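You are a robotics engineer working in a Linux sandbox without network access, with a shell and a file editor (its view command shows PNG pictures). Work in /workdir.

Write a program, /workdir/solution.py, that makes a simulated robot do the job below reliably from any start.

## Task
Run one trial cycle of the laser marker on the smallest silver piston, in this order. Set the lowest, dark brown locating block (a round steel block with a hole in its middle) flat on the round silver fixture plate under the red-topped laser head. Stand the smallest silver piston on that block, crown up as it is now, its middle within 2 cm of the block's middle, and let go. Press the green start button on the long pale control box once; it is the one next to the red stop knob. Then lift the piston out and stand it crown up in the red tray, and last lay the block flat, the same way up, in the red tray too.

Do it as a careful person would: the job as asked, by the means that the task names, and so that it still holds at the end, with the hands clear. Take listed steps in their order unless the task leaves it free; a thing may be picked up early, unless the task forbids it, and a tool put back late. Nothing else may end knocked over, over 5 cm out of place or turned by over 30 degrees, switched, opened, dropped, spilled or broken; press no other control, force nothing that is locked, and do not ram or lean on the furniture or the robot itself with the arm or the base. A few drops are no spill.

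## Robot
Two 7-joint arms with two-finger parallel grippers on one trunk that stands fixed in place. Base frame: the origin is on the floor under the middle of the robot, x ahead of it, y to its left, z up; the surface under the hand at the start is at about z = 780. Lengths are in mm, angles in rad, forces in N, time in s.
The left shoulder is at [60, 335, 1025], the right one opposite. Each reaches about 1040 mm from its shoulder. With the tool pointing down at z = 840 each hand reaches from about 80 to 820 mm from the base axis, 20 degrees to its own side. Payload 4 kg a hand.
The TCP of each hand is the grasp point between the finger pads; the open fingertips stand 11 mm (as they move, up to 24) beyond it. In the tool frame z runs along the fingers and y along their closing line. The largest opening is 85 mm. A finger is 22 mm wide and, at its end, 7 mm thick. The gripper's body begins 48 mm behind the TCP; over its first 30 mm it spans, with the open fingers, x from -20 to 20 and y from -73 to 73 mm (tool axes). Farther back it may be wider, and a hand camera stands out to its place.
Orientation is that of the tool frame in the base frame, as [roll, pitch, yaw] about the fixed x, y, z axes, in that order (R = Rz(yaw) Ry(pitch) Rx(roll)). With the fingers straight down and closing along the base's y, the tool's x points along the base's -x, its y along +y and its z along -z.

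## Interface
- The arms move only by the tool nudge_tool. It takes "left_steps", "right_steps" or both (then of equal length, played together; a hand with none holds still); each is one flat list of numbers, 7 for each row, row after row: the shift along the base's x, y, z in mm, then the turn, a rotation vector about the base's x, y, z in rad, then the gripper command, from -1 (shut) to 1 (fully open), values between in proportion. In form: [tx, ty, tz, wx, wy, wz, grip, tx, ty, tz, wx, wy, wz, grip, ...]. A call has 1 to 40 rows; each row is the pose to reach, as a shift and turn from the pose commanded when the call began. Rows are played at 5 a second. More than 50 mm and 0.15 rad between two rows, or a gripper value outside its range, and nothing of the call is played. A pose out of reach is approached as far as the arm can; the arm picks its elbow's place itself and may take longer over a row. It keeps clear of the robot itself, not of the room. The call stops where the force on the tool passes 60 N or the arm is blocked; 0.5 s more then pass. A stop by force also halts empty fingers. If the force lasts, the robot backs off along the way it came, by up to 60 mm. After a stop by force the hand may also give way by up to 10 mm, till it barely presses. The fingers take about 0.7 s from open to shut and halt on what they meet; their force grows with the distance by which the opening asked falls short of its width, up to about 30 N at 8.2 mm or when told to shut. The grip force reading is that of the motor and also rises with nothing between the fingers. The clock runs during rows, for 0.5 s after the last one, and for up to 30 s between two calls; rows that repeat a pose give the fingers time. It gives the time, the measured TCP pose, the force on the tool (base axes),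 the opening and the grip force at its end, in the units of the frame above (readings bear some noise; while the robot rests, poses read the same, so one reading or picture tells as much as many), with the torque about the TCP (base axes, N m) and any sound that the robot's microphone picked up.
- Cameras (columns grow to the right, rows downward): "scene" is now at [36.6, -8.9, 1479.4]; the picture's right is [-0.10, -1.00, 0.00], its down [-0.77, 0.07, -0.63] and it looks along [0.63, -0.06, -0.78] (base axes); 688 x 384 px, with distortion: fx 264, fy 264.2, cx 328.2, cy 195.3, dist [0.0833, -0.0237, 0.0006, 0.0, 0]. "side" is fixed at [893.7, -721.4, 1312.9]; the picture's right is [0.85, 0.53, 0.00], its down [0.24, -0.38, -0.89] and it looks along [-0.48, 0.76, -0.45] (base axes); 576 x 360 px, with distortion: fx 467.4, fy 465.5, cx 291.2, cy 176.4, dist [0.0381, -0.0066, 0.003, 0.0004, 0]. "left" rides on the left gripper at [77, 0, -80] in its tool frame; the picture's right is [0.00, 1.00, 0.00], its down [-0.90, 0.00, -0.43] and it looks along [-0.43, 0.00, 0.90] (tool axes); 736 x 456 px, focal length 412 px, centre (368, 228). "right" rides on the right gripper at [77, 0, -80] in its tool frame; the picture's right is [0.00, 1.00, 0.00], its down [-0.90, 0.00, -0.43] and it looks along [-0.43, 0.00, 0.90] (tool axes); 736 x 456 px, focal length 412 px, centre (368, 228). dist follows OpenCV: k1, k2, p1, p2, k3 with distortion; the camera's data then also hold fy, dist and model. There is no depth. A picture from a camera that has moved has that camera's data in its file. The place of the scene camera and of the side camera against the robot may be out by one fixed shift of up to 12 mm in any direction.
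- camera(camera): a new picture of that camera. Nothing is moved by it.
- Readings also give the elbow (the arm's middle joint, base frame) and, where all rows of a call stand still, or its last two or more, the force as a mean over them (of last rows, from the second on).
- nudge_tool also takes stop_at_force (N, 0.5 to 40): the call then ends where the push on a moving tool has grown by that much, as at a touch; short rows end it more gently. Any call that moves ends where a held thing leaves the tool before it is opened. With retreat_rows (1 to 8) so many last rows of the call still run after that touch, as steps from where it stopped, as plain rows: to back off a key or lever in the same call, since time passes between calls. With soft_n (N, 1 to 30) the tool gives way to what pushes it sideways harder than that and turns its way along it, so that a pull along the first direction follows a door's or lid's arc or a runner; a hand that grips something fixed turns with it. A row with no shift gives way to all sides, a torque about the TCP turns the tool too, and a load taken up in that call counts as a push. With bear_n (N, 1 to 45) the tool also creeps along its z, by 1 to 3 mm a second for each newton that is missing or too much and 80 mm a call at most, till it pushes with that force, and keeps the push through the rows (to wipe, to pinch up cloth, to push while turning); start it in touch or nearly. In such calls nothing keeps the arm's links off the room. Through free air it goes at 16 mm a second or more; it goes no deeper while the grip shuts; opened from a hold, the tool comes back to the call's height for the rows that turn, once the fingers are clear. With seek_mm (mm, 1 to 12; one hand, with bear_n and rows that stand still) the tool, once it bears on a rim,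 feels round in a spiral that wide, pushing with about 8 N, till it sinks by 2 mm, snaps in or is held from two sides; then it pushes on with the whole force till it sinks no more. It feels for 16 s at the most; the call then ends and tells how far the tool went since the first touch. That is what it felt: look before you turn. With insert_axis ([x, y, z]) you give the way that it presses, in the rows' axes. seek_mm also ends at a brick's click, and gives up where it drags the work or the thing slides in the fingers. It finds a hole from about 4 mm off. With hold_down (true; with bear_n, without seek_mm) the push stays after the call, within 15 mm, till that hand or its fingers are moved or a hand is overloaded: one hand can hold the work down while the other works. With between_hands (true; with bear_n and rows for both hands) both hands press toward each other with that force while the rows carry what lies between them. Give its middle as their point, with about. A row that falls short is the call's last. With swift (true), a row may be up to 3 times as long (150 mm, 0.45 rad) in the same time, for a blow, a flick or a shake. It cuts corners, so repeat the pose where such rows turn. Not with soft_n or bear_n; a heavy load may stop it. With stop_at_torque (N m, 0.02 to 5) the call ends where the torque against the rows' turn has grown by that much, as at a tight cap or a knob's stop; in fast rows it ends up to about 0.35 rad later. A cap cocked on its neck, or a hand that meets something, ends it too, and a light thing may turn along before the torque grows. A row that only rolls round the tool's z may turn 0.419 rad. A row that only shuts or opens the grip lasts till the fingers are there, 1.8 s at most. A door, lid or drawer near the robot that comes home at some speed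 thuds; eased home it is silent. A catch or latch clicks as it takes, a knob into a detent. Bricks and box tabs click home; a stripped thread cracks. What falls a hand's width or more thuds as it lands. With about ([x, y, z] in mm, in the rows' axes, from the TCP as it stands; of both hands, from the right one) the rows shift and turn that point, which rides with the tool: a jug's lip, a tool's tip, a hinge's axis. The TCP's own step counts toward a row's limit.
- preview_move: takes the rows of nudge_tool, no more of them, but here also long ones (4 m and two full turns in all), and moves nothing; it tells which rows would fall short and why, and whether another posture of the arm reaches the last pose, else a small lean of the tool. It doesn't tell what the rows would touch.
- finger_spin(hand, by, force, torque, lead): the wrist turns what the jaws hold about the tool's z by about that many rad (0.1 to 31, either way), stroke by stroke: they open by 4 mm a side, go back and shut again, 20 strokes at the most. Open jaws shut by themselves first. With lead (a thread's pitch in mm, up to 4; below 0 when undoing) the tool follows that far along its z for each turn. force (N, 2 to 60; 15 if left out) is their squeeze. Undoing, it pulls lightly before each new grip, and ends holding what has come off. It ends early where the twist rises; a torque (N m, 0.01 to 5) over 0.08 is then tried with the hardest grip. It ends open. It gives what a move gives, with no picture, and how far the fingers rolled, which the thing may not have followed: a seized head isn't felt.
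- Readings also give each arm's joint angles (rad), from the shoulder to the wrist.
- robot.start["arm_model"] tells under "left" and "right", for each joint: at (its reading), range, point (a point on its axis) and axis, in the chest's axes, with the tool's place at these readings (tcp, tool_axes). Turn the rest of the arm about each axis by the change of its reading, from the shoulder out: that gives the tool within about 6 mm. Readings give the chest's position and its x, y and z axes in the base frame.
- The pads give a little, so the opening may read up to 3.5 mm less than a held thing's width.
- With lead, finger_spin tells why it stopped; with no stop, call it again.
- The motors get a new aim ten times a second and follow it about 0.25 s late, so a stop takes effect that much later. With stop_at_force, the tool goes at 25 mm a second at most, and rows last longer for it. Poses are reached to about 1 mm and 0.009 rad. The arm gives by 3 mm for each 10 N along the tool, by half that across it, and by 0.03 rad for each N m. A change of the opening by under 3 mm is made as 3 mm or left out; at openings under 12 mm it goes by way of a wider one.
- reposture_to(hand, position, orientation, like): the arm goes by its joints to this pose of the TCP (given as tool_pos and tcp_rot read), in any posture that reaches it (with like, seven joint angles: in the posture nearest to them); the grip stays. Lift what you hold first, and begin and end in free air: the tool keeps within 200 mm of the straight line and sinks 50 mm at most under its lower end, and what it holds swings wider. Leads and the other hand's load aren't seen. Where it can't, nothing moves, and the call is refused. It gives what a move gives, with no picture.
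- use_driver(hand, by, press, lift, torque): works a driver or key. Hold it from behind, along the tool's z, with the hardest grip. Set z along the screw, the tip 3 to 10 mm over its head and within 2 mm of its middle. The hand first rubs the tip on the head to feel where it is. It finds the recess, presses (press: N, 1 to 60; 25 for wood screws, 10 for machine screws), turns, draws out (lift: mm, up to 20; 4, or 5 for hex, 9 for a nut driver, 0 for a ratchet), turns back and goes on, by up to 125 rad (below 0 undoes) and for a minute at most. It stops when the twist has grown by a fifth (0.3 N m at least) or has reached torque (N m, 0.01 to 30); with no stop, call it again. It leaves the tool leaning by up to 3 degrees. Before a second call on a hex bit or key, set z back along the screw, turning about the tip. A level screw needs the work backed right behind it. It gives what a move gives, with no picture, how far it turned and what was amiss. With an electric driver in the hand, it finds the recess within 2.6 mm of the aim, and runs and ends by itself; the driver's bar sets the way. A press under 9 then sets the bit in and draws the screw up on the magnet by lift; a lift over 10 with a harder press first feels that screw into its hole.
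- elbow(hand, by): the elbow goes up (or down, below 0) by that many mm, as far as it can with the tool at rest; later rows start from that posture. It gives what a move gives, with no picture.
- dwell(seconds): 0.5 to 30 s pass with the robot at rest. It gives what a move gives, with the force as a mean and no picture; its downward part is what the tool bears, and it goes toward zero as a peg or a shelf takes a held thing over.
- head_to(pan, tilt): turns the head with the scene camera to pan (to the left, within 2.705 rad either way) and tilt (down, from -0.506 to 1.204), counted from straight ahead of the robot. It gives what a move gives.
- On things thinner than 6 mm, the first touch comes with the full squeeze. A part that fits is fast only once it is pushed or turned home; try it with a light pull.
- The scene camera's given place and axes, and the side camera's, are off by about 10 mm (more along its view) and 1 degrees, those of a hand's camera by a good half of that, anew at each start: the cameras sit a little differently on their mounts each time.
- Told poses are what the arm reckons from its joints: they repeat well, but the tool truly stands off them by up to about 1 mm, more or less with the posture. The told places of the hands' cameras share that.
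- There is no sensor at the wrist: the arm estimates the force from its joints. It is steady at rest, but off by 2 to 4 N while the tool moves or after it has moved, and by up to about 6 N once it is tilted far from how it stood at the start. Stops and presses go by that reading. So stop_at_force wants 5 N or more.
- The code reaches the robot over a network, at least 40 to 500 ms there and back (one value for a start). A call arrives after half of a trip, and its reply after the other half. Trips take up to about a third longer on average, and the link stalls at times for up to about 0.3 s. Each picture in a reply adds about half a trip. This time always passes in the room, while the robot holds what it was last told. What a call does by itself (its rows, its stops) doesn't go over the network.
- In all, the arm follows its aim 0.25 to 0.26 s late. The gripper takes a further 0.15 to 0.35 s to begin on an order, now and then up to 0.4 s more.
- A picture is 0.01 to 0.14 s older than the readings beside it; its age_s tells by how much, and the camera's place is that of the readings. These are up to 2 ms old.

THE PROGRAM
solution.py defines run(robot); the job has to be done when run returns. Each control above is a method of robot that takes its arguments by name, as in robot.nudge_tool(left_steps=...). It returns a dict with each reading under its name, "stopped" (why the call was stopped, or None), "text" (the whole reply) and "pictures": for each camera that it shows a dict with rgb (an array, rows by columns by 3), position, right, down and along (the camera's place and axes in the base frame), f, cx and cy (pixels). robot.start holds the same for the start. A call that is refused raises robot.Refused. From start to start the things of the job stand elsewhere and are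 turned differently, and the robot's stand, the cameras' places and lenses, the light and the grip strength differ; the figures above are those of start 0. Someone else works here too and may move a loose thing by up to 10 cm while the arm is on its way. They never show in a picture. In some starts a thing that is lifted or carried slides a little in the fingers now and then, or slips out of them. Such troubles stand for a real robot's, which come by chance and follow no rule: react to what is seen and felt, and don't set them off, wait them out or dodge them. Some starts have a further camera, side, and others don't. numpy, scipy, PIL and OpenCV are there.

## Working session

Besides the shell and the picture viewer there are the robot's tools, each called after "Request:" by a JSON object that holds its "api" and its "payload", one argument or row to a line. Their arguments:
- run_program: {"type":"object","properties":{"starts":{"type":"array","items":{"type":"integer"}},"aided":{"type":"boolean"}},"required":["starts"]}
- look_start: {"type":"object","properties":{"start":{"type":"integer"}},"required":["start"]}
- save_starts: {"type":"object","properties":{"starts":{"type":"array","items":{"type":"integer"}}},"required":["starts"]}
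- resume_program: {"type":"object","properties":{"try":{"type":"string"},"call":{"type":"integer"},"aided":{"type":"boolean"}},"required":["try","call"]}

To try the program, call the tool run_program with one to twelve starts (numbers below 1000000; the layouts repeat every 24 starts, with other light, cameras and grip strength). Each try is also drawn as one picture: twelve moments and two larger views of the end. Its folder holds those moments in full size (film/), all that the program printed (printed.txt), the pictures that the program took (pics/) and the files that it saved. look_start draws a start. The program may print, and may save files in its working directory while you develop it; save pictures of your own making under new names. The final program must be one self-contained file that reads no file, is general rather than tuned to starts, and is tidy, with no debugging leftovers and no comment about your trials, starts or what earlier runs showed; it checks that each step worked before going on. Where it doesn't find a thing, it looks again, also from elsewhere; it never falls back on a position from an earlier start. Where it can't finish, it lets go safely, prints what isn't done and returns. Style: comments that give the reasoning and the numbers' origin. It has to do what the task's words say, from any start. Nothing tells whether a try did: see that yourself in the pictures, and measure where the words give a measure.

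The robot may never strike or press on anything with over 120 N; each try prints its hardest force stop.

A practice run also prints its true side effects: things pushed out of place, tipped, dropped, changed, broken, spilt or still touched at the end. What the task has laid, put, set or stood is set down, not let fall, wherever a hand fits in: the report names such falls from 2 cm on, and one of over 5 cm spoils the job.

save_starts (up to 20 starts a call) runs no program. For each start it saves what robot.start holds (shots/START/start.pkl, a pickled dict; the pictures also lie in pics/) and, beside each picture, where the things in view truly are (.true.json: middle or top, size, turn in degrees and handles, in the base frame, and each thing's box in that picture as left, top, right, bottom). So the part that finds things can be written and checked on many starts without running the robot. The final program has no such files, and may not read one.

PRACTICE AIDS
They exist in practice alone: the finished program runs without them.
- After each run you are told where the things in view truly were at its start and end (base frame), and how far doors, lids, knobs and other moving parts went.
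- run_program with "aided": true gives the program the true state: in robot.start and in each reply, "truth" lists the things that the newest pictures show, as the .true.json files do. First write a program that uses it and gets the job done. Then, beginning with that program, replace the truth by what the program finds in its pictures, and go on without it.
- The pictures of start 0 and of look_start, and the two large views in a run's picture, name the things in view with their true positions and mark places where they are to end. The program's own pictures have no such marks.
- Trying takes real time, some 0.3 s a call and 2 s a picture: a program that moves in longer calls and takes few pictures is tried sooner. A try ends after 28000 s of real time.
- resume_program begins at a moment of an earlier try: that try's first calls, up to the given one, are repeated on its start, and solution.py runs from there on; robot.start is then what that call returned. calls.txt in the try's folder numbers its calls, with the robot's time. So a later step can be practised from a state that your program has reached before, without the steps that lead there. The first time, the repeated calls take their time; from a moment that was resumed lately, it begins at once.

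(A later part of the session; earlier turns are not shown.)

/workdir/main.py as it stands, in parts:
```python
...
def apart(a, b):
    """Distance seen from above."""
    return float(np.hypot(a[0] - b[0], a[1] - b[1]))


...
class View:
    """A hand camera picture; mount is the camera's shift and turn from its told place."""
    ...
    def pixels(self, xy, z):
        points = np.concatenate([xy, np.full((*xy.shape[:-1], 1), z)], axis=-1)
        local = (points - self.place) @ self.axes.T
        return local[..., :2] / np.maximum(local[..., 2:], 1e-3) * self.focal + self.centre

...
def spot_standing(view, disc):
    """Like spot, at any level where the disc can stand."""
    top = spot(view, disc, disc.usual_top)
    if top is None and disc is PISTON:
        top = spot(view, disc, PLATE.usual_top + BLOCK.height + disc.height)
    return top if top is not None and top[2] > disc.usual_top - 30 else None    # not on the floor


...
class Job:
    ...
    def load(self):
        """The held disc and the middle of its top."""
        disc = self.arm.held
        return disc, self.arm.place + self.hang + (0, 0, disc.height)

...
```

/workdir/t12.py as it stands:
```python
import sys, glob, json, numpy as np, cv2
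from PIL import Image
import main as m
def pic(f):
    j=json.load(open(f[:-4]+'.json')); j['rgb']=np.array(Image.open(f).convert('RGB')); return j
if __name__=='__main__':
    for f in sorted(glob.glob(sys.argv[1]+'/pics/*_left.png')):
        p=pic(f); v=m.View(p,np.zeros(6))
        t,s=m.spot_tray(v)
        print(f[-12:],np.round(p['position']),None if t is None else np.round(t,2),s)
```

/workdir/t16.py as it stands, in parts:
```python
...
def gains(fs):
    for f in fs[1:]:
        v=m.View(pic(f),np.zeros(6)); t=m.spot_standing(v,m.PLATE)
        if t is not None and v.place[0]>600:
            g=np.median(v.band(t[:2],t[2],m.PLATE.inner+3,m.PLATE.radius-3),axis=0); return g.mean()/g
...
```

Request:
{"api": "run_program", "payload": {
  "starts": [139,140,141,142,143,144,145,146,147,148,149,150],
  "aided": false
}}

```text
start 139: the program ran to its end; ended at 406 s after 272 calls; force stops 0; side effects: none; picture: runs/018_start139/film.png
truly, at the start (base frame, mm): low dark locating block middle [288.0, 159.0, 797.0], turned 136.0 degrees; marking fixture top [741.0, 306.0, 781.0], turned -90.0 degrees; small silver piston middle [474.0, 279.0, 804.0], turned 99.0 degrees; green start button middle [538.0, -275.0, 826.0], slid to -0.0 (shut 0.0, open 2.0); reject tray top [293.0, -111.0, 784.0], turned -75.0 degrees; red stop knob middle [538.0, -341.0, 852.0], slid to 0.0 (shut 0.0, open 7.0); red reject tray middle [293.0, -111.0, 802.0], turned -75.0 degrees; dark piston middle [657.0, -37.0, 822.0], turned 28.0 degrees; extractor switch middle [535.0, -408.0, 834.0], turned to 40.0 degrees (shut -40.0, open 40.0); dark piston middle [684.0, 84.0, 822.0], turned -75.0 degrees; computer mouse middle [685.0, -300.0, 802.0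], turned -78.0 degrees
truly, at the end (base frame, mm): low dark locating block middle [280.0, -62.0, 801.0], turned 157.0 degrees; marking fixture top [741.0, 306.0, 781.0], turned -90.0 degrees; small silver piston middle [304.0, -150.0, 808.0], turned -8.0 degrees; green start button middle [538.0, -275.0, 826.0], slid to -0.0 (shut 0.0, open 2.0); reject tray top [293.0, -111.0, 784.0], turned -75.0 degrees; dark piston middle [657.0, -37.0, 822.0], turned 28.0 degrees; dark piston middle [684.0, 84.0, 822.0], turned -75.0 degrees; red reject tray middle [293.0, -111.0, 802.0], turned -75.0 degrees; dark piston middle [781.0, -10.0, 822.0], turned 10.0 degrees; red stop knob middle [538.0, -341.0, 852.0], slid to 0.0 (shut 0.0, open 7.0); silver piston middle [783.0, -190.0, 821.0], turned -30.0 degrees; route card middle [866.0, -6.0, 784.0], its own corners [[822.0, 43.0, 784.0], [840.0, -67.0, 784.0], [911.0, -56.0, 784.0], [893.0, 55.0, 784.0]], 100% lying open
truly, parts that move: green start button slides from 0 (shut) to 2 (open) mm: -0 at the start, -0 to 2.3 on the way, -0 at the end; red stop knob slides from 0 (shut) to 7 (open) mm: 0 at the start, 0 to 0 on the way, 0 at the end; extractor switch turns from -40 (shut) to 40 (open) degrees: 40 at the start, 40 to 40 on the way, 40 at the end; laser head slides from 0 (shut) to 60 (open) mm: -0 at the start, -0 to -0 on the way, -0 at the end; grade dial turns from -45 (shut) to 45 (open) degrees: -45 at the start, -45 to -45 on the way, -45 at the end; blue reset button slides from 0 (shut) to 2 (open) mm: -0 at the start, -0 to -0 on the way, -0 at the end; power button slides from 0 (shut) to 2 (open) mm: -0 at the start, -0 to -0 on the way, -0 at the end; bench scale tare button slides from 0 (shut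) to 2 (open) mm: -0 at the start, -0 to -0 on the way, -0 at the end
The trial cycle is done.

start 140: the program ran to its end; ended at 355 s after 267 calls; force stops 0; side effects: none; picture: runs/018_start140/film.png
truly, at the start (base frame, mm): low dark locating block middle [434.0, 172.0, 797.0], turned -36.0 degrees; marking fixture top [741.0, 356.0, 781.0], turned -90.0 degrees; small silver piston middle [324.0, 211.0, 804.0], turned 150.0 degrees; green start button middle [538.0, -225.0, 826.0], slid to -0.0 (shut 0.0, open 2.0); reject tray top [296.0, -120.0, 784.0], turned 83.0 degrees; red reject tray middle [296.0, -120.0, 802.0], turned 83.0 degrees; red stop knob middle [538.0, -291.0, 852.0], slid to 0.0 (shut 0.0, open 7.0)
truly, at the end (base frame, mm): low dark locating block middle [301.0, -75.0, 801.0], turned -70.0 degrees; marking fixture top [741.0, 356.0, 781.0], turned -90.0 degrees; small silver piston middle [291.0, -174.0, 808.0], turned -146.0 degrees; green start button middle [538.0, -225.0, 826.0], slid to -0.0 (shut 0.0, open 2.0); reject tray top [296.0, -120.0, 784.0], turned 83.0 degrees; dark piston middle [657.0, 13.0, 822.0], turned 28.0 degrees; dark piston middle [684.0, 134.0, 822.0], turned -75.0 degrees; red reject tray middle [296.0, -120.0, 802.0], turned 83.0 degrees; dark piston middle [781.0, 40.0, 822.0], turned 10.0 degrees; red stop knob middle [538.0, -291.0, 852.0], slid to 0.0 (shut 0.0, open 7.0); silver piston middle [783.0, -140.0, 821.0], turned -30.0 degrees; computer mouse middle [685.0, -250.0, 802.0], turned -78.0 degrees; blue mouse mat middle [725.0, -207.0, 781.0], turned -78.0 degrees; big silver piston middle [857.0, -69.0, 828.0], turned -123.0 degrees; route card middle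 [867.0, 44.0, 784.0], its own corners [[822.0, 93.0, 784.0], [840.0, -17.0, 784.0], [911.0, -6.0, 784.0], [893.0, 105.0, 784.0]], 100% lying open; extractor switch middle [535.0, -358.0, 834.0], turned to 40.0 degrees (shut -40.0, open 40.0)
truly, parts that move: green start button slides from 0 (shut) to 2 (open) mm: -0 at the start, -0 to 2.5 on the way, -0 at the end; red stop knob slides from 0 (shut) to 7 (open) mm: 0 at the start, 0 to 0 on the way, 0 at the end; laser head slides from 0 (shut) to 60 (open) mm: -0 at the start, -0 to -0 on the way, -0 at the end; extractor switch turns from -40 (shut) to 40 (open) degrees: 40 at the start, 40 to 40 on the way, 40 at the end; grade dial turns from -45 (shut) to 45 (open) degrees: -45 at the start, -45 to -45 on the way, -45 at the end; blue reset button slides from 0 (shut) to 2 (open) mm: -0 at the start, -0 to -0 on the way, -0 at the end; bench scale tare button slides from 0 (shut) to 2 (open) mm: -0 at the start, -0 to -0 on the way, -0 at the end; keyboard drawer slides from 0 (shut) to 240 (open) mm: 0 at the start, 0 to 0 on the way, 0 at the end
The trial cycle is done.

start 141: the program ran to its end; ended at 482 s after 364 calls; force stops 0; side effects: none; picture: runs/018_start141/film.png
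truly, at the start (base frame, mm): low dark locating block middle [272.0, 340.0, 797.0], turned -38.0 degrees; marking fixture top [741.0, 356.0, 781.0], turned -90.0 degrees; small silver piston middle [285.0, 173.0, 804.0], turned 180.0 degrees; green start button middle [538.0, -225.0, 826.0], slid to -0.0 (shut 0.0, open 2.0); reject tray top [296.0, -213.0, 784.0], turned 70.0 degrees; red reject tray middle [296.0, -213.0, 802.0], turned 70.0 degrees; dark piston middle [684.0, 134.0, 822.0], turned -75.0 degrees; red stop knob middle [538.0, -291.0, 852.0], slid to 0.0 (shut 0.0, open 7.0); dark piston middle [657.0, 13.0, 822.0], turned 28.0 degrees; extractor switch middle [535.0, -358.0, 834.0], turned to 40.0 degrees (shut -40.0, open 40.0)
truly, at the end (base frame, mm): low dark locating block middle [313.0, -168.0, 801.0], turned -64.0 degrees; marking fixture top [741.0, 356.0, 781.0], turned -90.0 degrees; small silver piston middle [282.0, -251.0, 808.0], turned -93.0 degrees; green start button middle [538.0, -225.0, 826.0], slid to -0.0 (shut 0.0, open 2.0); reject tray top [296.0, -213.0, 784.0], turned 70.0 degrees; dark piston middle [657.0, 13.0, 822.0], turned 28.0 degrees; dark piston middle [684.0, 134.0, 822.0], turned -75.0 degrees; dark piston middle [781.0, 40.0, 822.0], turned 10.0 degrees; red stop knob middle [538.0, -291.0, 852.0], slid to 0.0 (shut 0.0, open 7.0); red reject tray middle [296.0, -213.0, 802.0], turned 70.0 degrees; silver piston middle [783.0, -140.0, 821.0], turned -30.0 degrees; computer mouse middle [685.0, -250.0, 802.0], turned -78.0 degrees; blue mouse mat middle [725.0, -207.0, 781.0], turned -78.0 degrees; big silver piston middle [857.0, -69.0, 828.0], turned -123.0 degrees; route card middle [867.0, 44.0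, 784.0], its own corners [[822.0, 93.0, 784.0], [840.0, -17.0, 784.0], [911.0, -6.0, 784.0], [893.0, 105.0, 784.0]], 100% lying open
truly, parts that move: green start button slides from 0 (shut) to 2 (open) mm: -0 at the start, -0 to 2.5 on the way, -0 at the end; red stop knob slides from 0 (shut) to 7 (open) mm: 0 at the start, 0 to 0 on the way, 0 at the end; extractor switch turns from -40 (shut) to 40 (open) degrees: 40 at the start, 40 to 40 on the way, 40 at the end; laser head slides from 0 (shut) to 60 (open) mm: -0 at the start, -0 to -0 on the way, -0 at the end; grade dial turns from -45 (shut) to 45 (open) degrees: -45 at the start, -45 to -45 on the way, -45 at the end; blue reset button slides from 0 (shut) to 2 (open) mm: -0 at the start, -0 to -0 on the way, -0 at the end; bench scale tare button slides from 0 (shut) to 2 (open) mm: -0 at the start, -0 to -0 on the way, -0 at the end; power button slides from 0 (shut) to 2 (open) mm: -0 at the start, -0 to -0 on the way, -0 at the end
The trial cycle is done.

start 142: the program ran to its end; ended at 344 s after 256 calls; force stops 0; side effects: none; picture: runs/018_start142/film.png
truly, at the start (base frame, mm): low dark locating block middle [430.0, 247.0, 797.0], turned -85.0 degrees; marking fixture top [741.0, 256.0, 781.0], turned -90.0 degrees; small silver piston middle [239.0, 154.0, 804.0], turned -12.0 degrees; green start button middle [538.0, -325.0, 826.0], slid to -0.0 (shut 0.0, open 2.0); reject tray top [305.0, -164.0, 784.0], turned 26.0 degrees; red reject tray middle [305.0, -164.0, 802.0], turned 26.0 degrees; red stop knob middle [538.0, -391.0, 852.0], slid to 0.0 (shut 0.0, open 7.0); dark piston middle [657.0, -87.0, 822.0], turned 28.0 degrees; dark piston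 middle [684.0, 34.0, 822.0], turned -75.0 degrees; extractor switch middle [535.0, -458.0, 834.0], turned to 40.0 degrees (shut -40.0, open 40.0)
truly, at the end (base frame, mm): low dark locating block middle [356.0, -140.0, 801.0], turned -180.0 degrees; marking fixture top [741.0, 256.0, 781.0], turned -90.0 degrees; small silver piston middle [274.0, -180.0, 808.0], turned 43.0 degrees; green start button middle [538.0, -325.0, 826.0], slid to -0.0 (shut 0.0, open 2.0); reject tray top [305.0, -164.0, 784.0], turned 26.0 degrees; dark piston middle [684.0, 34.0, 822.0], turned -75.0 degrees; dark piston middle [657.0, -87.0, 822.0], turned 28.0 degrees; red reject tray middle [305.0, -164.0, 802.0], turned 26.0 degrees; dark piston middle [781.0, -60.0, 822.0], turned 10.0 degrees; blue reset button middle [538.0, -581.0, 826.0], slid to -0.0 (shut 0.0, open 2.0); grade dial middle [535.0, -522.0, 834.0], turned to -45.0 degrees (shut -45.0, open 45.0)
truly, parts that move: green start button slides from 0 (shut) to 2 (open) mm: -0 at the start, -0 to 2.5 on the way, -0 at the end; red stop knob slides from 0 (shut) to 7 (open) mm: 0 at the start, 0 to 0 on the way, 0 at the end; extractor switch turns from -40 (shut) to 40 (open) degrees: 40 at the start, 40 to 40 on the way, 40 at the end; blue reset button slides from 0 (shut) to 2 (open) mm: -0 at the start, -0 to -0 on the way, -0 at the end; grade dial turns from -45 (shut) to 45 (open) degrees: -45 at the start, -45 to -45 on the way, -45 at the end; laser head slides from 0 (shut) to 60 (open) mm: -0 at the start, -0 to -0 on the way, -0 at the end; bench scale tare button slides from 0 (shut) to 2 (open) mm: -0 at the start, -0 to -0 on the way, -0 at the end; power button slides from 0 (shut) to 2 (open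) mm: -0 at the start, -0 to -0 on the way, -0 at the end
The trial cycle is done.

start 143: the program ran to its end; ended at 373 s after 265 calls; force stops 0; side effects: none; picture: runs/018_start143/film.png
truly, at the start (base frame, mm): low dark locating block middle [268.0, 293.0, 797.0], turned 71.0 degrees; marking fixture top [741.0, 306.0, 781.0], turned -90.0 degrees; small silver piston middle [494.0, 250.0, 804.0], turned -146.0 degrees; green start button middle [538.0, -275.0, 826.0], slid to -0.0 (shut 0.0, open 2.0); reject tray top [330.0, -81.0, 784.0], turned 119.0 degrees; red reject tray middle [330.0, -81.0, 802.0], turned 119.0 degrees; red stop knob middle [538.0, -341.0, 852.0], slid to 0.0 (shut 0.0, open 7.0)
truly, at the end (base frame, mm): low dark locating block middle [305.0, -39.0, 801.0], turned 95.0 degrees; marking fixture top [741.0, 306.0, 781.0], turned -90.0 degrees; small silver piston middle [350.0, -116.0, 808.0], turned 114.0 degrees; green start button middle [538.0, -275.0, 826.0], slid to -0.0 (shut 0.0, open 2.0); reject tray top [330.0, -81.0, 784.0], turned 119.0 degrees; dark piston middle [657.0, -37.0, 822.0], turned 28.0 degrees; dark piston middle [684.0, 84.0, 822.0], turned -75.0 degrees; red reject tray middle [330.0, -81.0, 802.0], turned 119.0 degrees; dark piston middle [781.0, -10.0, 822.0], turned 10.0 degrees; red stop knob middle [538.0, -341.0, 852.0], slid to 0.0 (shut 0.0, open 7.0); silver piston middle [783.0, -190.0, 821.0], turned -30.0 degrees; route card middle [866.0, -6.0, 784.0], its own corners [[822.0, 43.0, 784.0], [840.0, -67.0, 784.0], [911.0, -56.0, 784.0], [893.0, 55.0, 784.0]], 100% lying open
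truly, parts that move: green start button slides from 0 (shut) to 2 (open) mm: -0 at the start, -0 to 2.2 on the way, -0 at the end; red stop knob slides from 0 (shut) to 7 (open) mm: 0 at the start, 0 to 0 on the way, 0 at the end; laser head slides from 0 (shut) to 60 (open) mm: -0 at the start, -0 to -0 on the way, -0 at the end; extractor switch turns from -40 (shut) to 40 (open) degrees: 40 at the start, 40 to 40 on the way, 40 at the end; grade dial turns from -45 (shut) to 45 (open) degrees: -45 at the start, -45 to -45 on the way, -45 at the end; blue reset button slides from 0 (shut) to 2 (open) mm: -0 at the start, -0 to -0 on the way, -0 at the end; bench scale tare button slides from 0 (shut) to 2 (open) mm: -0 at the start, -0 to -0 on the way, -0 at the end; power button slides from 0 (shut) to 2 (open) mm: -0 at the start, -0 to -0 on the way, -0 at the end
The trial cycle is done.

start 144: the program ran to its end; ended at 349 s after 262 calls; force stops 0; side effects: none; picture: runs/018_start144/film.png
truly, at the start (base frame, mm): low dark locating block middle [349.0, 178.0, 797.0], turned 35.0 degrees; marking fixture top [791.0, 306.0, 781.0], turned -90.0 degrees; small silver piston middle [532.0, 183.0, 804.0], turned -132.0 degrees; green start button middle [588.0, -275.0, 826.0], slid to -0.0 (shut 0.0, open 2.0); reject tray top [402.0, -247.0, 784.0], turned 175.0 degrees; red reject tray middle [402.0, -247.0, 802.0], turned 175.0 degrees
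truly, at the end (base frame, mm): low dark locating block middle [459.0, -255.0, 801.0], turned 79.0 degrees; marking fixture top [791.0, 306.0, 781.0], turned -90.0 degrees; small silver piston middle [368.0, -247.0, 808.0], turned 142.0 degrees; green start button middle [588.0, -275.0, 826.0], slid to -0.0 (shut 0.0, open 2.0); reject tray top [402.0, -247.0, 784.0], turned 175.0 degrees; dark piston middle [707.0, -37.0, 822.0], turned 28.0 degrees; dark piston middle [734.0, 84.0, 822.0], turned -75.0 degrees; red reject tray middle [402.0, -247.0, 802.0], turned 175.0 degrees; dark piston middle [831.0, -10.0, 822.0], turned 10.0 degrees; red stop knob middle [588.0, -341.0, 852.0], slid to 0.0 (shut 0.0, open 7.0)
truly, parts that move: green start button slides from 0 (shut) to 2 (open) mm: -0 at the start, -0 to 2.5 on the way, -0 at the end; laser head slides from 0 (shut) to 60 (open) mm: -0 at the start, -0 to -0 on the way, -0 at the end; red stop knob slides from 0 (shut) to 7 (open) mm: 0 at the start, 0 to 0 on the way, 0 at the end; extractor switch turns from -40 (shut) to 40 (open) degrees: 40 at the start, 40 to 40 on the way, 40 at the end; grade dial turns from -45 (shut) to 45 (open) degrees: -45 at the start, -45 to -45 on the way, -45 at the end; blue reset button slides from 0 (shut) to 2 (open) mm: -0 at the start, -0 to -0 on the way, -0 at the end; power button slides from 0 (shut) to 2 (open) mm: -0 at the start, -0 to -0 on the way, -0 at the end; keyboard drawer slides from 0 (shut) to 240 (open) mm: 0 at the start, 0 to 0 on the way, 0 at the end
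The trial cycle is done.

start 145: the program ran to its end; ended at 417 s after 268 calls; force stops 0; side effects: none; picture: runs/018_start145/film.png
truly, at the start (base frame, mm): low dark locating block middle [259.0, 177.0, 797.0], turned 59.0 degrees; marking fixture top [741.0, 356.0, 781.0], turned -90.0 degrees; small silver piston middle [481.0, 447.0, 804.0], turned 48.0 degrees; green start button middle [538.0, -225.0, 826.0], slid to -0.0 (shut 0.0, open 2.0); reject tray top [276.0, -103.0, 784.0], turned 99.0 degrees; red reject tray middle [276.0, -103.0, 802.0], turned 99.0 degrees; red stop knob middle [538.0, -291.0, 852.0], slid to 0.0 (shut 0.0, open 7.0); dark piston middle [657.0, 13.0, 822.0], turned 28.0 degrees; extractor switch middle [535.0, -358.0, 834.0], turned to 40.0 degrees (shut -40.0, open 40.0); dark piston middle [684.0, 134.0, 822.0], turned -75.0 degrees
truly, at the end (base frame, mm): low dark locating block middle [269.0, -59.0, 801.0], turned 92.0 degrees; small silver piston middle [283.0, -149.0, 808.0], turned -94.0 degrees; green start button middle [538.0, -225.0, 826.0], slid to -0.0 (shut 0.0, open 2.0); reject tray top [276.0, -103.0, 784.0], turned 99.0 degrees; dark piston middle [657.0, 13.0, 822.0], turned 28.0 degrees; dark piston middle [684.0, 134.0, 822.0], turned -75.0 degrees; red reject tray middle [276.0, -103.0, 802.0], turned 99.0 degrees; dark piston middle [781.0, 40.0, 822.0], turned 10.0 degrees; red stop knob middle [538.0, -291.0, 852.0], slid to 0.0 (shut 0.0, open 7.0); silver piston middle [783.0, -140.0, 821.0], turned -30.0 degrees; computer mouse middle [685.0, -250.0, 802.0], turned -78.0 degrees; blue mouse mat middle [725.0, -207.0, 781.0], turned -78.0 degrees; big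 silver piston middle [857.0, -69.0, 828.0], turned -123.0 degrees; route card middle [867.0, 44.0, 784.0], its own corners [[822.0, 93.0, 784.0], [840.0, -17.0, 784.0], [911.0, -6.0, 784.0], [893.0, 105.0, 784.0]], 100% lying open; extractor switch middle [535.0, -358.0, 834.0], turned to 40.0 degrees (shut -40.0, open 40.0)
truly, parts that move: green start button slides from 0 (shut) to 2 (open) mm: -0 at the start, -0 to 2.5 on the way, -0 at the end; red stop knob slides from 0 (shut) to 7 (open) mm: 0 at the start, 0 to 0 on the way, 0 at the end; extractor switch turns from -40 (shut) to 40 (open) degrees: 40 at the start, 40 to 40 on the way, 40 at the end; laser head slides from 0 (shut) to 60 (open) mm: -0 at the start, -0 to -0 on the way, -0 at the end; grade dial turns from -45 (shut) to 45 (open) degrees: -45 at the start, -45 to -45 on the way, -45 at the end; blue reset button slides from 0 (shut) to 2 (open) mm: -0 at the start, -0 to -0 on the way, -0 at the end; keyboard drawer slides from 0 (shut) to 240 (open) mm: 0 at the start, 0 to 0 on the way, 0 at the end
The trial cycle is done.

start 146: the program ran to its end; ended at 447 s after 334 calls; force stops 0; side effects: none; picture: runs/018_start146/film.png
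truly, at the start (base frame, mm): low dark locating block middle [264.0, 204.0, 797.0], turned -31.0 degrees; marking fixture top [741.0, 306.0, 781.0], turned -90.0 degrees; small silver piston middle [466.0, 77.0, 804.0], turned -76.0 degrees; green start button middle [538.0, -275.0, 826.0], slid to -0.0 (shut 0.0, open 2.0); reject tray top [320.0, -163.0, 784.0], turned -125.0 degrees; red stop knob middle [538.0, -341.0, 852.0], slid to 0.0 (shut 0.0, open 7.0); red reject tray middle [320.0, -163.0, 802.0], turned -125.0 degrees; dark piston middle [657.0, -37.0, 822.0], turned 28.0 degrees; extractor switch middle [535.0, -408.0, 834.0], turned to 40.0 degrees (shut -40.0, open 40.0); dark piston middle [684.0, 84.0, 822.0], turned -75.0 degrees; computer mouse middle [685.0, -300.0, 802.0], turned -78.0 degrees; grade dial middle [535.0, -472.0, 834.0], turned to -45.0 degrees (shut -45.0, open 45.0)
truly, at the end (base frame, mm): low dark locating block middle [348.0, -123.0, 801.0], turned -22.0 degrees; marking fixture top [741.0, 306.0, 781.0], turned -90.0 degrees; small silver piston middle [296.0, -196.0, 808.0], turned -90.0 degrees; green start button middle [538.0, -275.0, 826.0], slid to -0.0 (shut 0.0, open 2.0); reject tray top [320.0, -163.0, 784.0], turned -125.0 degrees; dark piston middle [657.0, -37.0, 822.0], turned 28.0 degrees; dark piston middle [684.0, 84.0, 822.0], turned -75.0 degrees; red reject tray middle [320.0, -163.0, 802.0], turned -125.0 degrees; dark piston middle [781.0, -10.0, 822.0], turned 10.0 degrees; red stop knob middle [538.0, -341.0, 852.0], slid to 0.0 (shut 0.0, open 7.0); silver piston middle [783.0, -190.0, 821.0], turned -30.0 degrees; route card middle [866.0, -6.0, 784.0], its own corners [[822.0, 43.0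, 784.0], [840.0, -67.0, 784.0], [911.0, -56.0, 784.0], [893.0, 55.0, 784.0]], 100% lying open
truly, parts that move: green start button slides from 0 (shut) to 2 (open) mm: -0 at the start, -0 to 2.5 on the way, -0 at the end; red stop knob slides from 0 (shut) to 7 (open) mm: 0 at the start, 0 to 0 on the way, 0 at the end; extractor switch turns from -40 (shut) to 40 (open) degrees: 40 at the start, 40 to 40 on the way, 40 at the end; grade dial turns from -45 (shut) to 45 (open) degrees: -45 at the start, -45 to -45 on the way, -45 at the end; laser head slides from 0 (shut) to 60 (open) mm: -0 at the start, -0 to -0 on the way, -0 at the end; blue reset button slides from 0 (shut) to 2 (open) mm: -0 at the start, -0 to -0 on the way, -0 at the end; bench scale tare button slides from 0 (shut) to 2 (open) mm: -0 at the start, -0 to -0 on the way, -0 at the end; power button slides from 0 (shut) to 2 (open) mm: -0 at the start, -0 to -0 on the way, -0 at the end
The trial cycle is done.

start 147: the program ran to its end; ended at 339 s after 263 calls; force stops 0; side effects: none; picture: runs/018_start147/film.png
truly, at the start (base frame, mm): low dark locating block middle [300.0, 151.0, 797.0], turned -31.0 degrees; marking fixture top [741.0, 256.0, 781.0], turned -90.0 degrees; small silver piston middle [418.0, 146.0, 804.0], turned -37.0 degrees; green start button middle [538.0, -325.0, 826.0], slid to -0.0 (shut 0.0, open 2.0); reject tray top [387.0, -233.0, 784.0], turned 146.0 degrees; red reject tray middle [387.0, -233.0, 802.0], turned 146.0 degrees; red stop knob middle [538.0, -391.0, 852.0], slid to 0.0 (shut 0.0, open 7.0)
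truly, at the end (base frame, mm): low dark locating block middle [347.0, -207.0, 801.0], turned 39.0 degrees; marking fixture top [741.0, 256.0, 781.0], turned -90.0 degrees; small silver piston middle [421.0, -257.0, 808.0], turned -82.0 degrees; green start button middle [538.0, -325.0, 826.0], slid to -0.0 (shut 0.0, open 2.0); reject tray top [387.0, -233.0, 784.0], turned 146.0 degrees; dark piston middle [684.0, 34.0, 822.0], turned -75.0 degrees; dark piston middle [657.0, -87.0, 822.0], turned 28.0 degrees; dark piston middle [781.0, -60.0, 822.0], turned 10.0 degrees; red reject tray middle [387.0, -233.0, 802.0], turned 146.0 degrees; blue reset button middle [538.0, -581.0, 826.0], slid to -0.0 (shut 0.0, open 2.0); grade dial middle [535.0, -522.0, 834.0], turned to -45.0 degrees (shut -45.0, open 45.0)
truly, parts that move: green start button slides from 0 (shut) to 2 (open) mm: -0 at the start, -0 to 2.1 on the way, -0 at the end; red stop knob slides from 0 (shut) to 7 (open) mm: 0 at the start, 0 to 0 on the way, 0 at the end; blue reset button slides from 0 (shut) to 2 (open) mm: -0 at the start, -0 to -0 on the way, -0 at the end; grade dial turns from -45 (shut) to 45 (open) degrees: -45 at the start, -45 to -45 on the way, -45 at the end; laser head slides from 0 (shut) to 60 (open) mm: -0 at the start, -0 to -0 on the way, -0 at the end; extractor switch turns from -40 (shut) to 40 (open) degrees: 40 at the start, 40 to 40 on the way, 40 at the end; bench scale tare button slides from 0 (shut) to 2 (open) mm: -0 at the start, -0 to -0 on the way, -0 at the end; power button slides from 0 (shut) to 2 (open) mm: -0 at the start, -0 to -0 on the way, -0 at the end
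The trial cycle is done.

start 148: the program ran to its end; ended at 412 s after 271 calls; force stops 0; side effects: none; picture: runs/018_start148/film.png
truly, at the start (base frame, mm): low dark locating block middle [492.0, 221.0, 797.0], turned 167.0 degrees; marking fixture top [741.0, 306.0, 781.0], turned -90.0 degrees; small silver piston middle [299.0, 203.0, 804.0], turned -54.0 degrees; green start button middle [538.0, -275.0, 826.0], slid to -0.0 (shut 0.0, open 2.0); reject tray top [403.0, -221.0, 784.0], turned -141.0 degrees; dark piston middle [684.0, 84.0, 822.0], turned -75.0 degrees; red reject tray middle [403.0, -221.0, 802.0], turned -141.0 degrees; dark piston middle [657.0, -37.0, 822.0], turned 28.0 degrees; red stop knob middle [538.0, -341.0, 852.0], slid to 0.0 (shut 0.0, open 7.0)
truly, at the end (base frame, mm): low dark locating block middle [449.0, -186.0, 801.0], turned 159.0 degrees; marking fixture top [741.0, 306.0, 781.0], turned -90.0 degrees; small silver piston middle [377.0, -243.0, 808.0], turned -9.0 degrees; green start button middle [538.0, -275.0, 826.0], slid to -0.0 (shut 0.0, open 2.0); reject tray top [405.0, -220.0, 784.0], turned -141.0 degrees; dark piston middle [657.0, -37.0, 822.0], turned 28.0 degrees; dark piston middle [684.0, 84.0, 822.0], turned -75.0 degrees; dark piston middle [781.0, -10.0, 822.0], turned 10.0 degrees; red reject tray middle [405.0, -220.0, 802.0], turned -141.0 degrees; red stop knob middle [538.0, -341.0, 852.0], slid to 0.0 (shut 0.0, open 7.0); silver piston middle [783.0, -190.0, 821.0], turned -30.0 degrees; route card middle [866.0, -6.0, 784.0], its own corners [[822.0, 44.0, 784.0], [840.0, -67.0, 784.0], [911.0, -56.0, 784.0], [893.0, 55.0, 784.0]], 100% lying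 open
truly, parts that move: green start button slides from 0 (shut) to 2 (open) mm: -0 at the start, -0 to 2.5 on the way, -0 at the end; red stop knob slides from 0 (shut) to 7 (open) mm: 0 at the start, 0 to 0 on the way, 0 at the end; laser head slides from 0 (shut) to 60 (open) mm: -0 at the start, -0 to -0 on the way, -0 at the end; extractor switch turns from -40 (shut) to 40 (open) degrees: 40 at the start, 40 to 40 on the way, 40 at the end; grade dial turns from -45 (shut) to 45 (open) degrees: -45 at the start, -45 to -45 on the way, -45 at the end; blue reset button slides from 0 (shut) to 2 (open) mm: -0 at the start, -0 to -0 on the way, -0 at the end; bench scale tare button slides from 0 (shut) to 2 (open) mm: -0 at the start, -0 to -0 on the way, -0 at the end; keyboard drawer slides from 0 (shut) to 240 (open) mm: 0 at the start, 0 to 0 on the way, 0 at the end
The trial cycle is done.

start 149: the program ran to its end; ended at 449 s after 286 calls; force stops 0; side effects: none; picture: runs/018_start149/film.png
truly, at the start (base frame, mm): low dark locating block middle [467.0, 229.0, 797.0], turned -75.0 degrees; marking fixture top [741.0, 256.0, 781.0], turned -90.0 degrees; small silver piston middle [267.0, 114.0, 804.0], turned -102.0 degrees; green start button middle [538.0, -325.0, 826.0], slid to -0.0 (shut 0.0, open 2.0); reject tray top [327.0, -63.0, 784.0], turned 120.0 degrees; red stop knob middle [538.0, -391.0, 852.0], slid to 0.0 (shut 0.0, open 7.0); red reject tray middle [327.0, -63.0, 802.0], turned 120.0 degrees; dark piston middle [657.0, -87.0, 822.0], turned 28.0 degrees; extractor switch middle [535.0, -458.0, 834.0], turned to 40.0 degrees (shut -40.0, open 40.0)
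truly, at the end (base frame, mm): low dark locating block middle [302.0, -21.0, 801.0], turned 177.0 degrees; marking fixture top [741.0, 256.0, 781.0], turned -90.0 degrees; small silver piston middle [346.0, -99.0, 808.0], turned -126.0 degrees; green start button middle [538.0, -325.0, 826.0], slid to -0.0 (shut 0.0, open 2.0); reject tray top [327.0, -63.0, 784.0], turned 120.0 degrees; dark piston middle [684.0, 34.0, 822.0], turned -75.0 degrees; red reject tray middle [327.0, -63.0, 802.0], turned 120.0 degrees; dark piston middle [657.0, -87.0, 822.0], turned 28.0 degrees; dark piston middle [781.0, -60.0, 822.0], turned 10.0 degrees; blue reset button middle [538.0, -581.0, 826.0], slid to -0.0 (shut 0.0, open 2.0); grade dial middle [535.0, -522.0, 834.0], turned to -45.0 degrees (shut -45.0, open 45.0)
truly, parts that move: green start button slides from 0 (shut) to 2 (open) mm: -0 at the start, -0 to 2.5 on the way, -0 at the end; red stop knob slides from 0 (shut) to 7 (open) mm: 0 at the start, 0 to 0 on the way, 0 at the end; extractor switch turns from -40 (shut) to 40 (open) degrees: 40 at the start, 40 to 40 on the way, 40 at the end; blue reset button slides from 0 (shut) to 2 (open) mm: -0 at the start, -0 to -0 on the way, -0 at the end; grade dial turns from -45 (shut) to 45 (open) degrees: -45 at the start, -45 to -45 on the way, -45 at the end; laser head slides from 0 (shut) to 60 (open) mm: -0 at the start, -0 to -0 on the way, -0 at the end; bench scale tare button slides from 0 (shut) to 2 (open) mm: -0 at the start, -0 to -0 on the way, -0 at the end
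The trial cycle is done.

start 150: the program ran to its end; ended at 424 s after 287 calls; force stops 0; side effects: none; picture: runs/018_start150/film.png
truly, at the start (base frame, mm): low dark locating block middle [483.0, -167.0, 797.0], turned 95.0 degrees; marking fixture top [741.0, 256.0, 781.0], turned -90.0 degrees; small silver piston middle [361.0, 140.0, 804.0], turned 143.0 degrees; green start button middle [538.0, -325.0, 826.0], slid to -0.0 (shut 0.0, open 2.0); reject tray top [363.0, -407.0, 784.0], turned -113.0 degrees; red stop knob middle [538.0, -391.0, 852.0], slid to 0.0 (shut 0.0, open 7.0); extractor switch middle [535.0, -458.0, 834.0], turned to 40.0 degrees (shut -40.0, open 40.0); red reject tray middle [363.0, -407.0, 802.0], turned -113.0 degrees; grade dial middle [535.0, -522.0, 834.0], turned to -45.0 degrees (shut -45.0, open 45.0); computer mouse middle [685.0, -350.0, 802.0], turned -78.0 degrees; dark piston middle [657.0, -87.0, 822.0], turned 28.0 degrees; dark piston middle [684.0, 34.0, 822.0], turned -75.0 degrees; blue reset button middle [538.0, -581.0, 826.0], slid to -0.0 (shut 0.0, open 2.0); blue mouse mat middle [725.0, -307.0, 781.0], turned -78.0 degrees; silver piston middle [783.0, -240.0, 821.0], turned -30.0 degrees; small cleaning brush middle [640.0, -550.0, 797.0], turned -90.0 degrees
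truly, at the end (base frame, mm): low dark locating block middle [385.0, -358.0, 801.0], turned 36.0 degrees; small silver piston middle [349.0, -439.0, 808.0], turned -165.0 degrees; green start button middle [538.0, -325.0, 826.0], slid to -0.0 (shut 0.0, open 2.0); reject tray top [363.0, -407.0, 784.0], turned -113.0 degrees; dark piston middle [684.0, 34.0, 822.0], turned -75.0 degrees; dark piston middle [657.0, -87.0, 822.0], turned 28.0 degrees; dark piston middle [781.0, -60.0, 822.0], turned 10.0 degrees; blue reset button middle [538.0, -581.0, 826.0], slid to -0.0 (shut 0.0, open 2.0); grade dial middle [535.0, -522.0, 834.0], turned to -45.0 degrees (shut -45.0, open 45.0)
truly, parts that move: green start button slides from 0 (shut) to 2 (open) mm: -0 at the start, -0 to 2.5 on the way, -0 at the end; red stop knob slides from 0 (shut) to 7 (open) mm: 0 at the start, 0 to 0 on the way, 0 at the end; extractor switch turns from -40 (shut) to 40 (open) degrees: 40 at the start, 40 to 40 on the way, 40 at the end; grade dial turns from -45 (shut) to 45 (open) degrees: -45 at the start, -45 to -45 on the way, -45 at the end; blue reset button slides from 0 (shut) to 2 (open) mm: -0 at the start, -0 to -0 on the way, -0 at the end; laser head slides from 0 (shut) to 60 (open) mm: -0 at the start, -0 to -0 on the way, -0 at the end; keyboard drawer slides from 0 (shut) to 240 (open) mm: 0 at the start, 0 to 0 on the way, 0 at the end; power button slides from 0 (shut) to 2 (open) mm: -0 at the start, -0 to -0 on the way, -0 at the end
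The trial cycle is done.
```

```bash
cd /workdir; sed -n 60,110p runs/017_start133/calls.txt | cut -c1-220; ls runs/017_start133/film
```

```text
60 107.5 s nudge_tool
61 107.6 s camera
62 108.7 s nudge_tool
63 109.7 s nudge_tool
64 112.5 s nudge_tool
65 112.6 s camera
66 114.9 s nudge_tool
67 116.5 s nudge_tool
68 117.4 s nudge_tool
69 119.4 s nudge_tool
70 120.4 s nudge_tool
71 121.7 s nudge_tool
72 121.8 s camera
73 123.0 s nudge_tool
74 123.9 s nudge_tool
75 126.8 s nudge_tool
76 127.7 s reposture_to
77 130.8 s nudge_tool
78 130.9 s camera
79 132.5 s nudge_tool
80 132.7 s camera
81 133.8 s nudge_tool
82 136.3 s nudge_tool
83 136.4 s camera
84 138.7 s nudge_tool
85 139.9 s nudge_tool
86 140.1 s camera
87 141.8 s nudge_tool
88 141.9 s camera
89 144.1 s nudge_tool
90 144.2 s camera
91 145.5 s nudge_tool
92 147.1 s nudge_tool
93 148.4 s nudge_tool
94 149.4 s nudge_tool
95 151.8 s nudge_tool
96 152.9 s reposture_to
97 155.6 s nudge_tool
98 155.7 s camera
99 158.0 s nudge_tool
100 158.1 s camera
101 159.3 s nudge_tool
102 161.7 s nudge_tool
103 161.8 s camera
104 163.9 s nudge_tool
105 165.2 s nudge_tool
106 165.3 s camera
107 167.6 s nudge_tool
108 167.7 s camera
109 169.5 s nudge_tool
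110 169.6 s camera
00_0s.png
01_39s.png
02_58s.png
03_83s.png
04_105s.png
05_127s.png
06_158s.png
07_190s.png
08_241s.png
09_301s.png
10_354s.png
11_428s.png
```

```bash
cd /workdir && cat > t20.py <<'EOF'
import sys, glob, json, numpy as np, cv2
import main as m
from t12 import pic
from t16 import gains
from multiprocessing import Pool
def one(d):
    fs=sorted(glob.glob(f'{d}/pics/*_left.png'))[1:]; g=gains(['']+fs)
    calls=[l.split() for l in open(d+'/calls.txt') if l[0].isdigit()]
    reps=[int(c[0]) for c in calls if c[-1]=='reposture_to']
    seq=[]
    for f in fs:
        j=json.load(open(f[:-4]+'.json')); p=j['position']
        if p[0]>600 and p[1]>220 and 1060<p[2]<1090:
            q=pic(f); v=m.View({**q,'rgb':np.clip(q['rgb']*g+.5,0,255).astype(np.uint8)},np.zeros(6))
            seq.append((f,v,m.spot_standing(v,m.PLATE),m.spot_standing(v,m.BLOCK),m.spot_standing(v,m.PISTON)))
    plate=[s[2] for s in seq if s[2] is not None][0]
    i=[k for k,s in enumerate(seq) if s[4] is not None and s[4][2]>850][0]
    blk=[s[3] for s in seq[:i] if s[3] is not None][-1]; ps=seq[i][4]
    uv=seq[i][1].pixels(plate[None,:2],825)[0].astype(int)
    im=np.ascontiguousarray(cv2.resize(seq[i][1].rgb[max(uv[1]-100,0):uv[1]+100,uv[0]-100:uv[0]+100,::-1],(200,200))); cv2.putText(im,d[-3:],(4,16),0,.6,(0,255,255),2)
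    return f"{d} block-plate {m.apart(blk,plate):.1f} piston-block {m.apart(ps,blk):.1f} dz {ps[2]-blk[2]:.0f} repostures {len(reps)} at {reps}",im
if __name__=='__main__':
    with Pool(2) as P: R=P.map(one,sorted(glob.glob('runs/01[78]*')),1)
    for s,_ in R: print(s)
    A=[im for _,im in R]+[np.zeros((200,200,3),np.uint8)]
    cv2.imwrite('pics/a.png',np.vstack([np.hstack(A[i:i+7]) for i in range(0,21,7)]))
EOF
export OMP_NUM_THREADS=1 OPENBLAS_NUM_THREADS=1; time python t20.py
```

```text
runs/017_start129 block-plate 3.7 piston-block 3.2 dz 44 repostures 7 at [2, 43, 90, 137, 150, 208, 258]
runs/017_start132 block-plate 2.3 piston-block 2.5 dz 46 repostures 7 at [2, 43, 88, 131, 144, 206, 260]
runs/017_start133 block-plate 3.7 piston-block 4.6 dz 44 repostures 12 at [2, 43, 76, 96, 116, 119, 130, 171, 184, 214, 262, 318]
runs/017_start134 block-plate 1.4 piston-block 3.7 dz 43 repostures 7 at [2, 43, 84, 129, 142, 206, 261]
runs/017_start135 block-plate 0.4 piston-block 3.7 dz 45 repostures 9 at [2, 43, 59, 93, 124, 167, 180, 246, 298]
runs/017_start136 block-plate 1.4 piston-block 3.6 dz 45 repostures 10 at [2, 48, 93, 113, 156, 169, 233, 256, 277, 321]
runs/017_start137 block-plate 7.1 piston-block 3.3 dz 43 repostures 10 at [2, 45, 80, 98, 143, 156, 188, 232, 252, 304]
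runs/017_start138 block-plate 0.9 piston-block 2.0 dz 46 repostures 7 at [2, 43, 80, 125, 138, 202, 256]
runs/018_start139 block-plate 4.5 piston-block 2.9 dz 44 repostures 7 at [2, 43, 98, 141, 154, 218, 272]
runs/018_start140 block-plate 5.8 piston-block 3.1 dz 45 repostures 7 at [2, 46, 87, 132, 145, 213, 267]
runs/018_start141 block-plate 4.2 piston-block 1.5 dz 45 repostures 12 at [2, 43, 73, 99, 130, 152, 168, 209, 222, 292, 316, 364]
runs/018_start142 block-plate 3.8 piston-block 3.5 dz 45 repostures 7 at [2, 45, 78, 125, 138, 200, 256]
runs/018_start143 block-plate 0.4 piston-block 3.2 dz 45 repostures 7 at [2, 46, 97, 138, 151, 211, 265]
runs/018_start144 block-plate 8.5 piston-block 3.7 dz 45 repostures 7 at [2, 43, 92, 135, 148, 208, 262]
runs/018_start145 block-plate 2.8 piston-block 3.6 dz 44 repostures 7 at [2, 43, 92, 133, 146, 210, 268]
runs/018_start146 block-plate 5.0 piston-block 1.2 dz 44 repostures 11 at [2, 46, 70, 86, 104, 141, 186, 199, 265, 290, 334]
runs/018_start147 block-plate 2.8 piston-block 2.9 dz 44 repostures 7 at [2, 46, 95, 138, 151, 211, 263]
runs/018_start148 block-plate 2.8 piston-block 3.8 dz 44 repostures 8 at [2, 43, 78, 123, 136, 170, 216, 271]
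runs/018_start149 block-plate 0.3 piston-block 4.0 dz 44 repostures 9 at [2, 45, 78, 104, 120, 163, 176, 234, 286]
runs/018_start150 block-plate 0.5 piston-block 3.4 dz 44 repostures 8 at [2, 43, 92, 135, 148, 214, 233, 287]
real	0m33.388s
user	1m1.365s
sys	0m1.867s
```

View /workdir/pics/a.png

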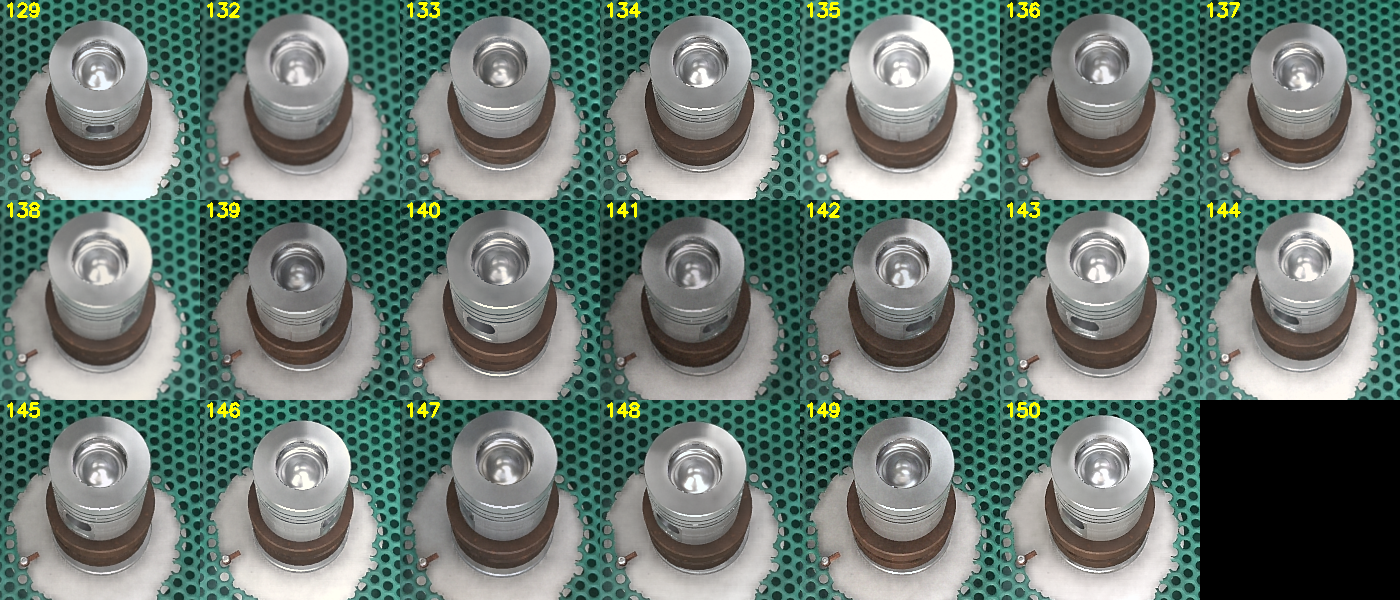

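```bash
cd /workdir && cat > t21.py <<'EOF'
import glob, cv2, numpy as np
E={'017_start133':[76,96,214],'017_start135':[59,93],'017_start136':[93,256,277],'017_start137':[80,188,252],'018_start141':[73,99,152,316],'018_start146':[70,86,104,290],'018_start148':[170],'018_start149':[78,104],'018_start150':[233]}
T=[]
for d,L in E.items():
    fs=sorted(glob.glob(f'runs/{d}/pics/*_left.png')); ns=[int(f.split('/')[-1][:3]) for f in fs]
    for r in L:
        i=max(k for k,n in enumerate(ns) if n<r)
        row=[]
        for k in (i,i+1):
            im=cv2.resize(cv2.imread(fs[k]),(240,149),interpolation=cv2.INTER_AREA); cv2.putText(im,f'{d[-3:]}/{ns[k]}',(3,14),0,.5,(0,255,255),2); row.append(im)
        T.append(np.hstack(row+[np.zeros((149,10,3),np.uint8)]))
while len(T)%3: T.append(np.zeros_like(T[0]))
cv2.imwrite('pics/a.png',np.vstack([np.hstack(T[i:i+3]) for i in range(0,len(T),3)]))
EOF
python t21.py; cmp main.py solution.py && cmp solution.py runs/018_start150/solution.py && echo same; grep -n -i "start [0-9]\|trial\b\|earlier\|debug" solution.py
```

```text
same
1:"""One trial cycle of the laser marker: block on the plate, piston on the block,
1138:    print('Not done: ' + ', '.join(left) if left else 'The trial cycle is done.')
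```

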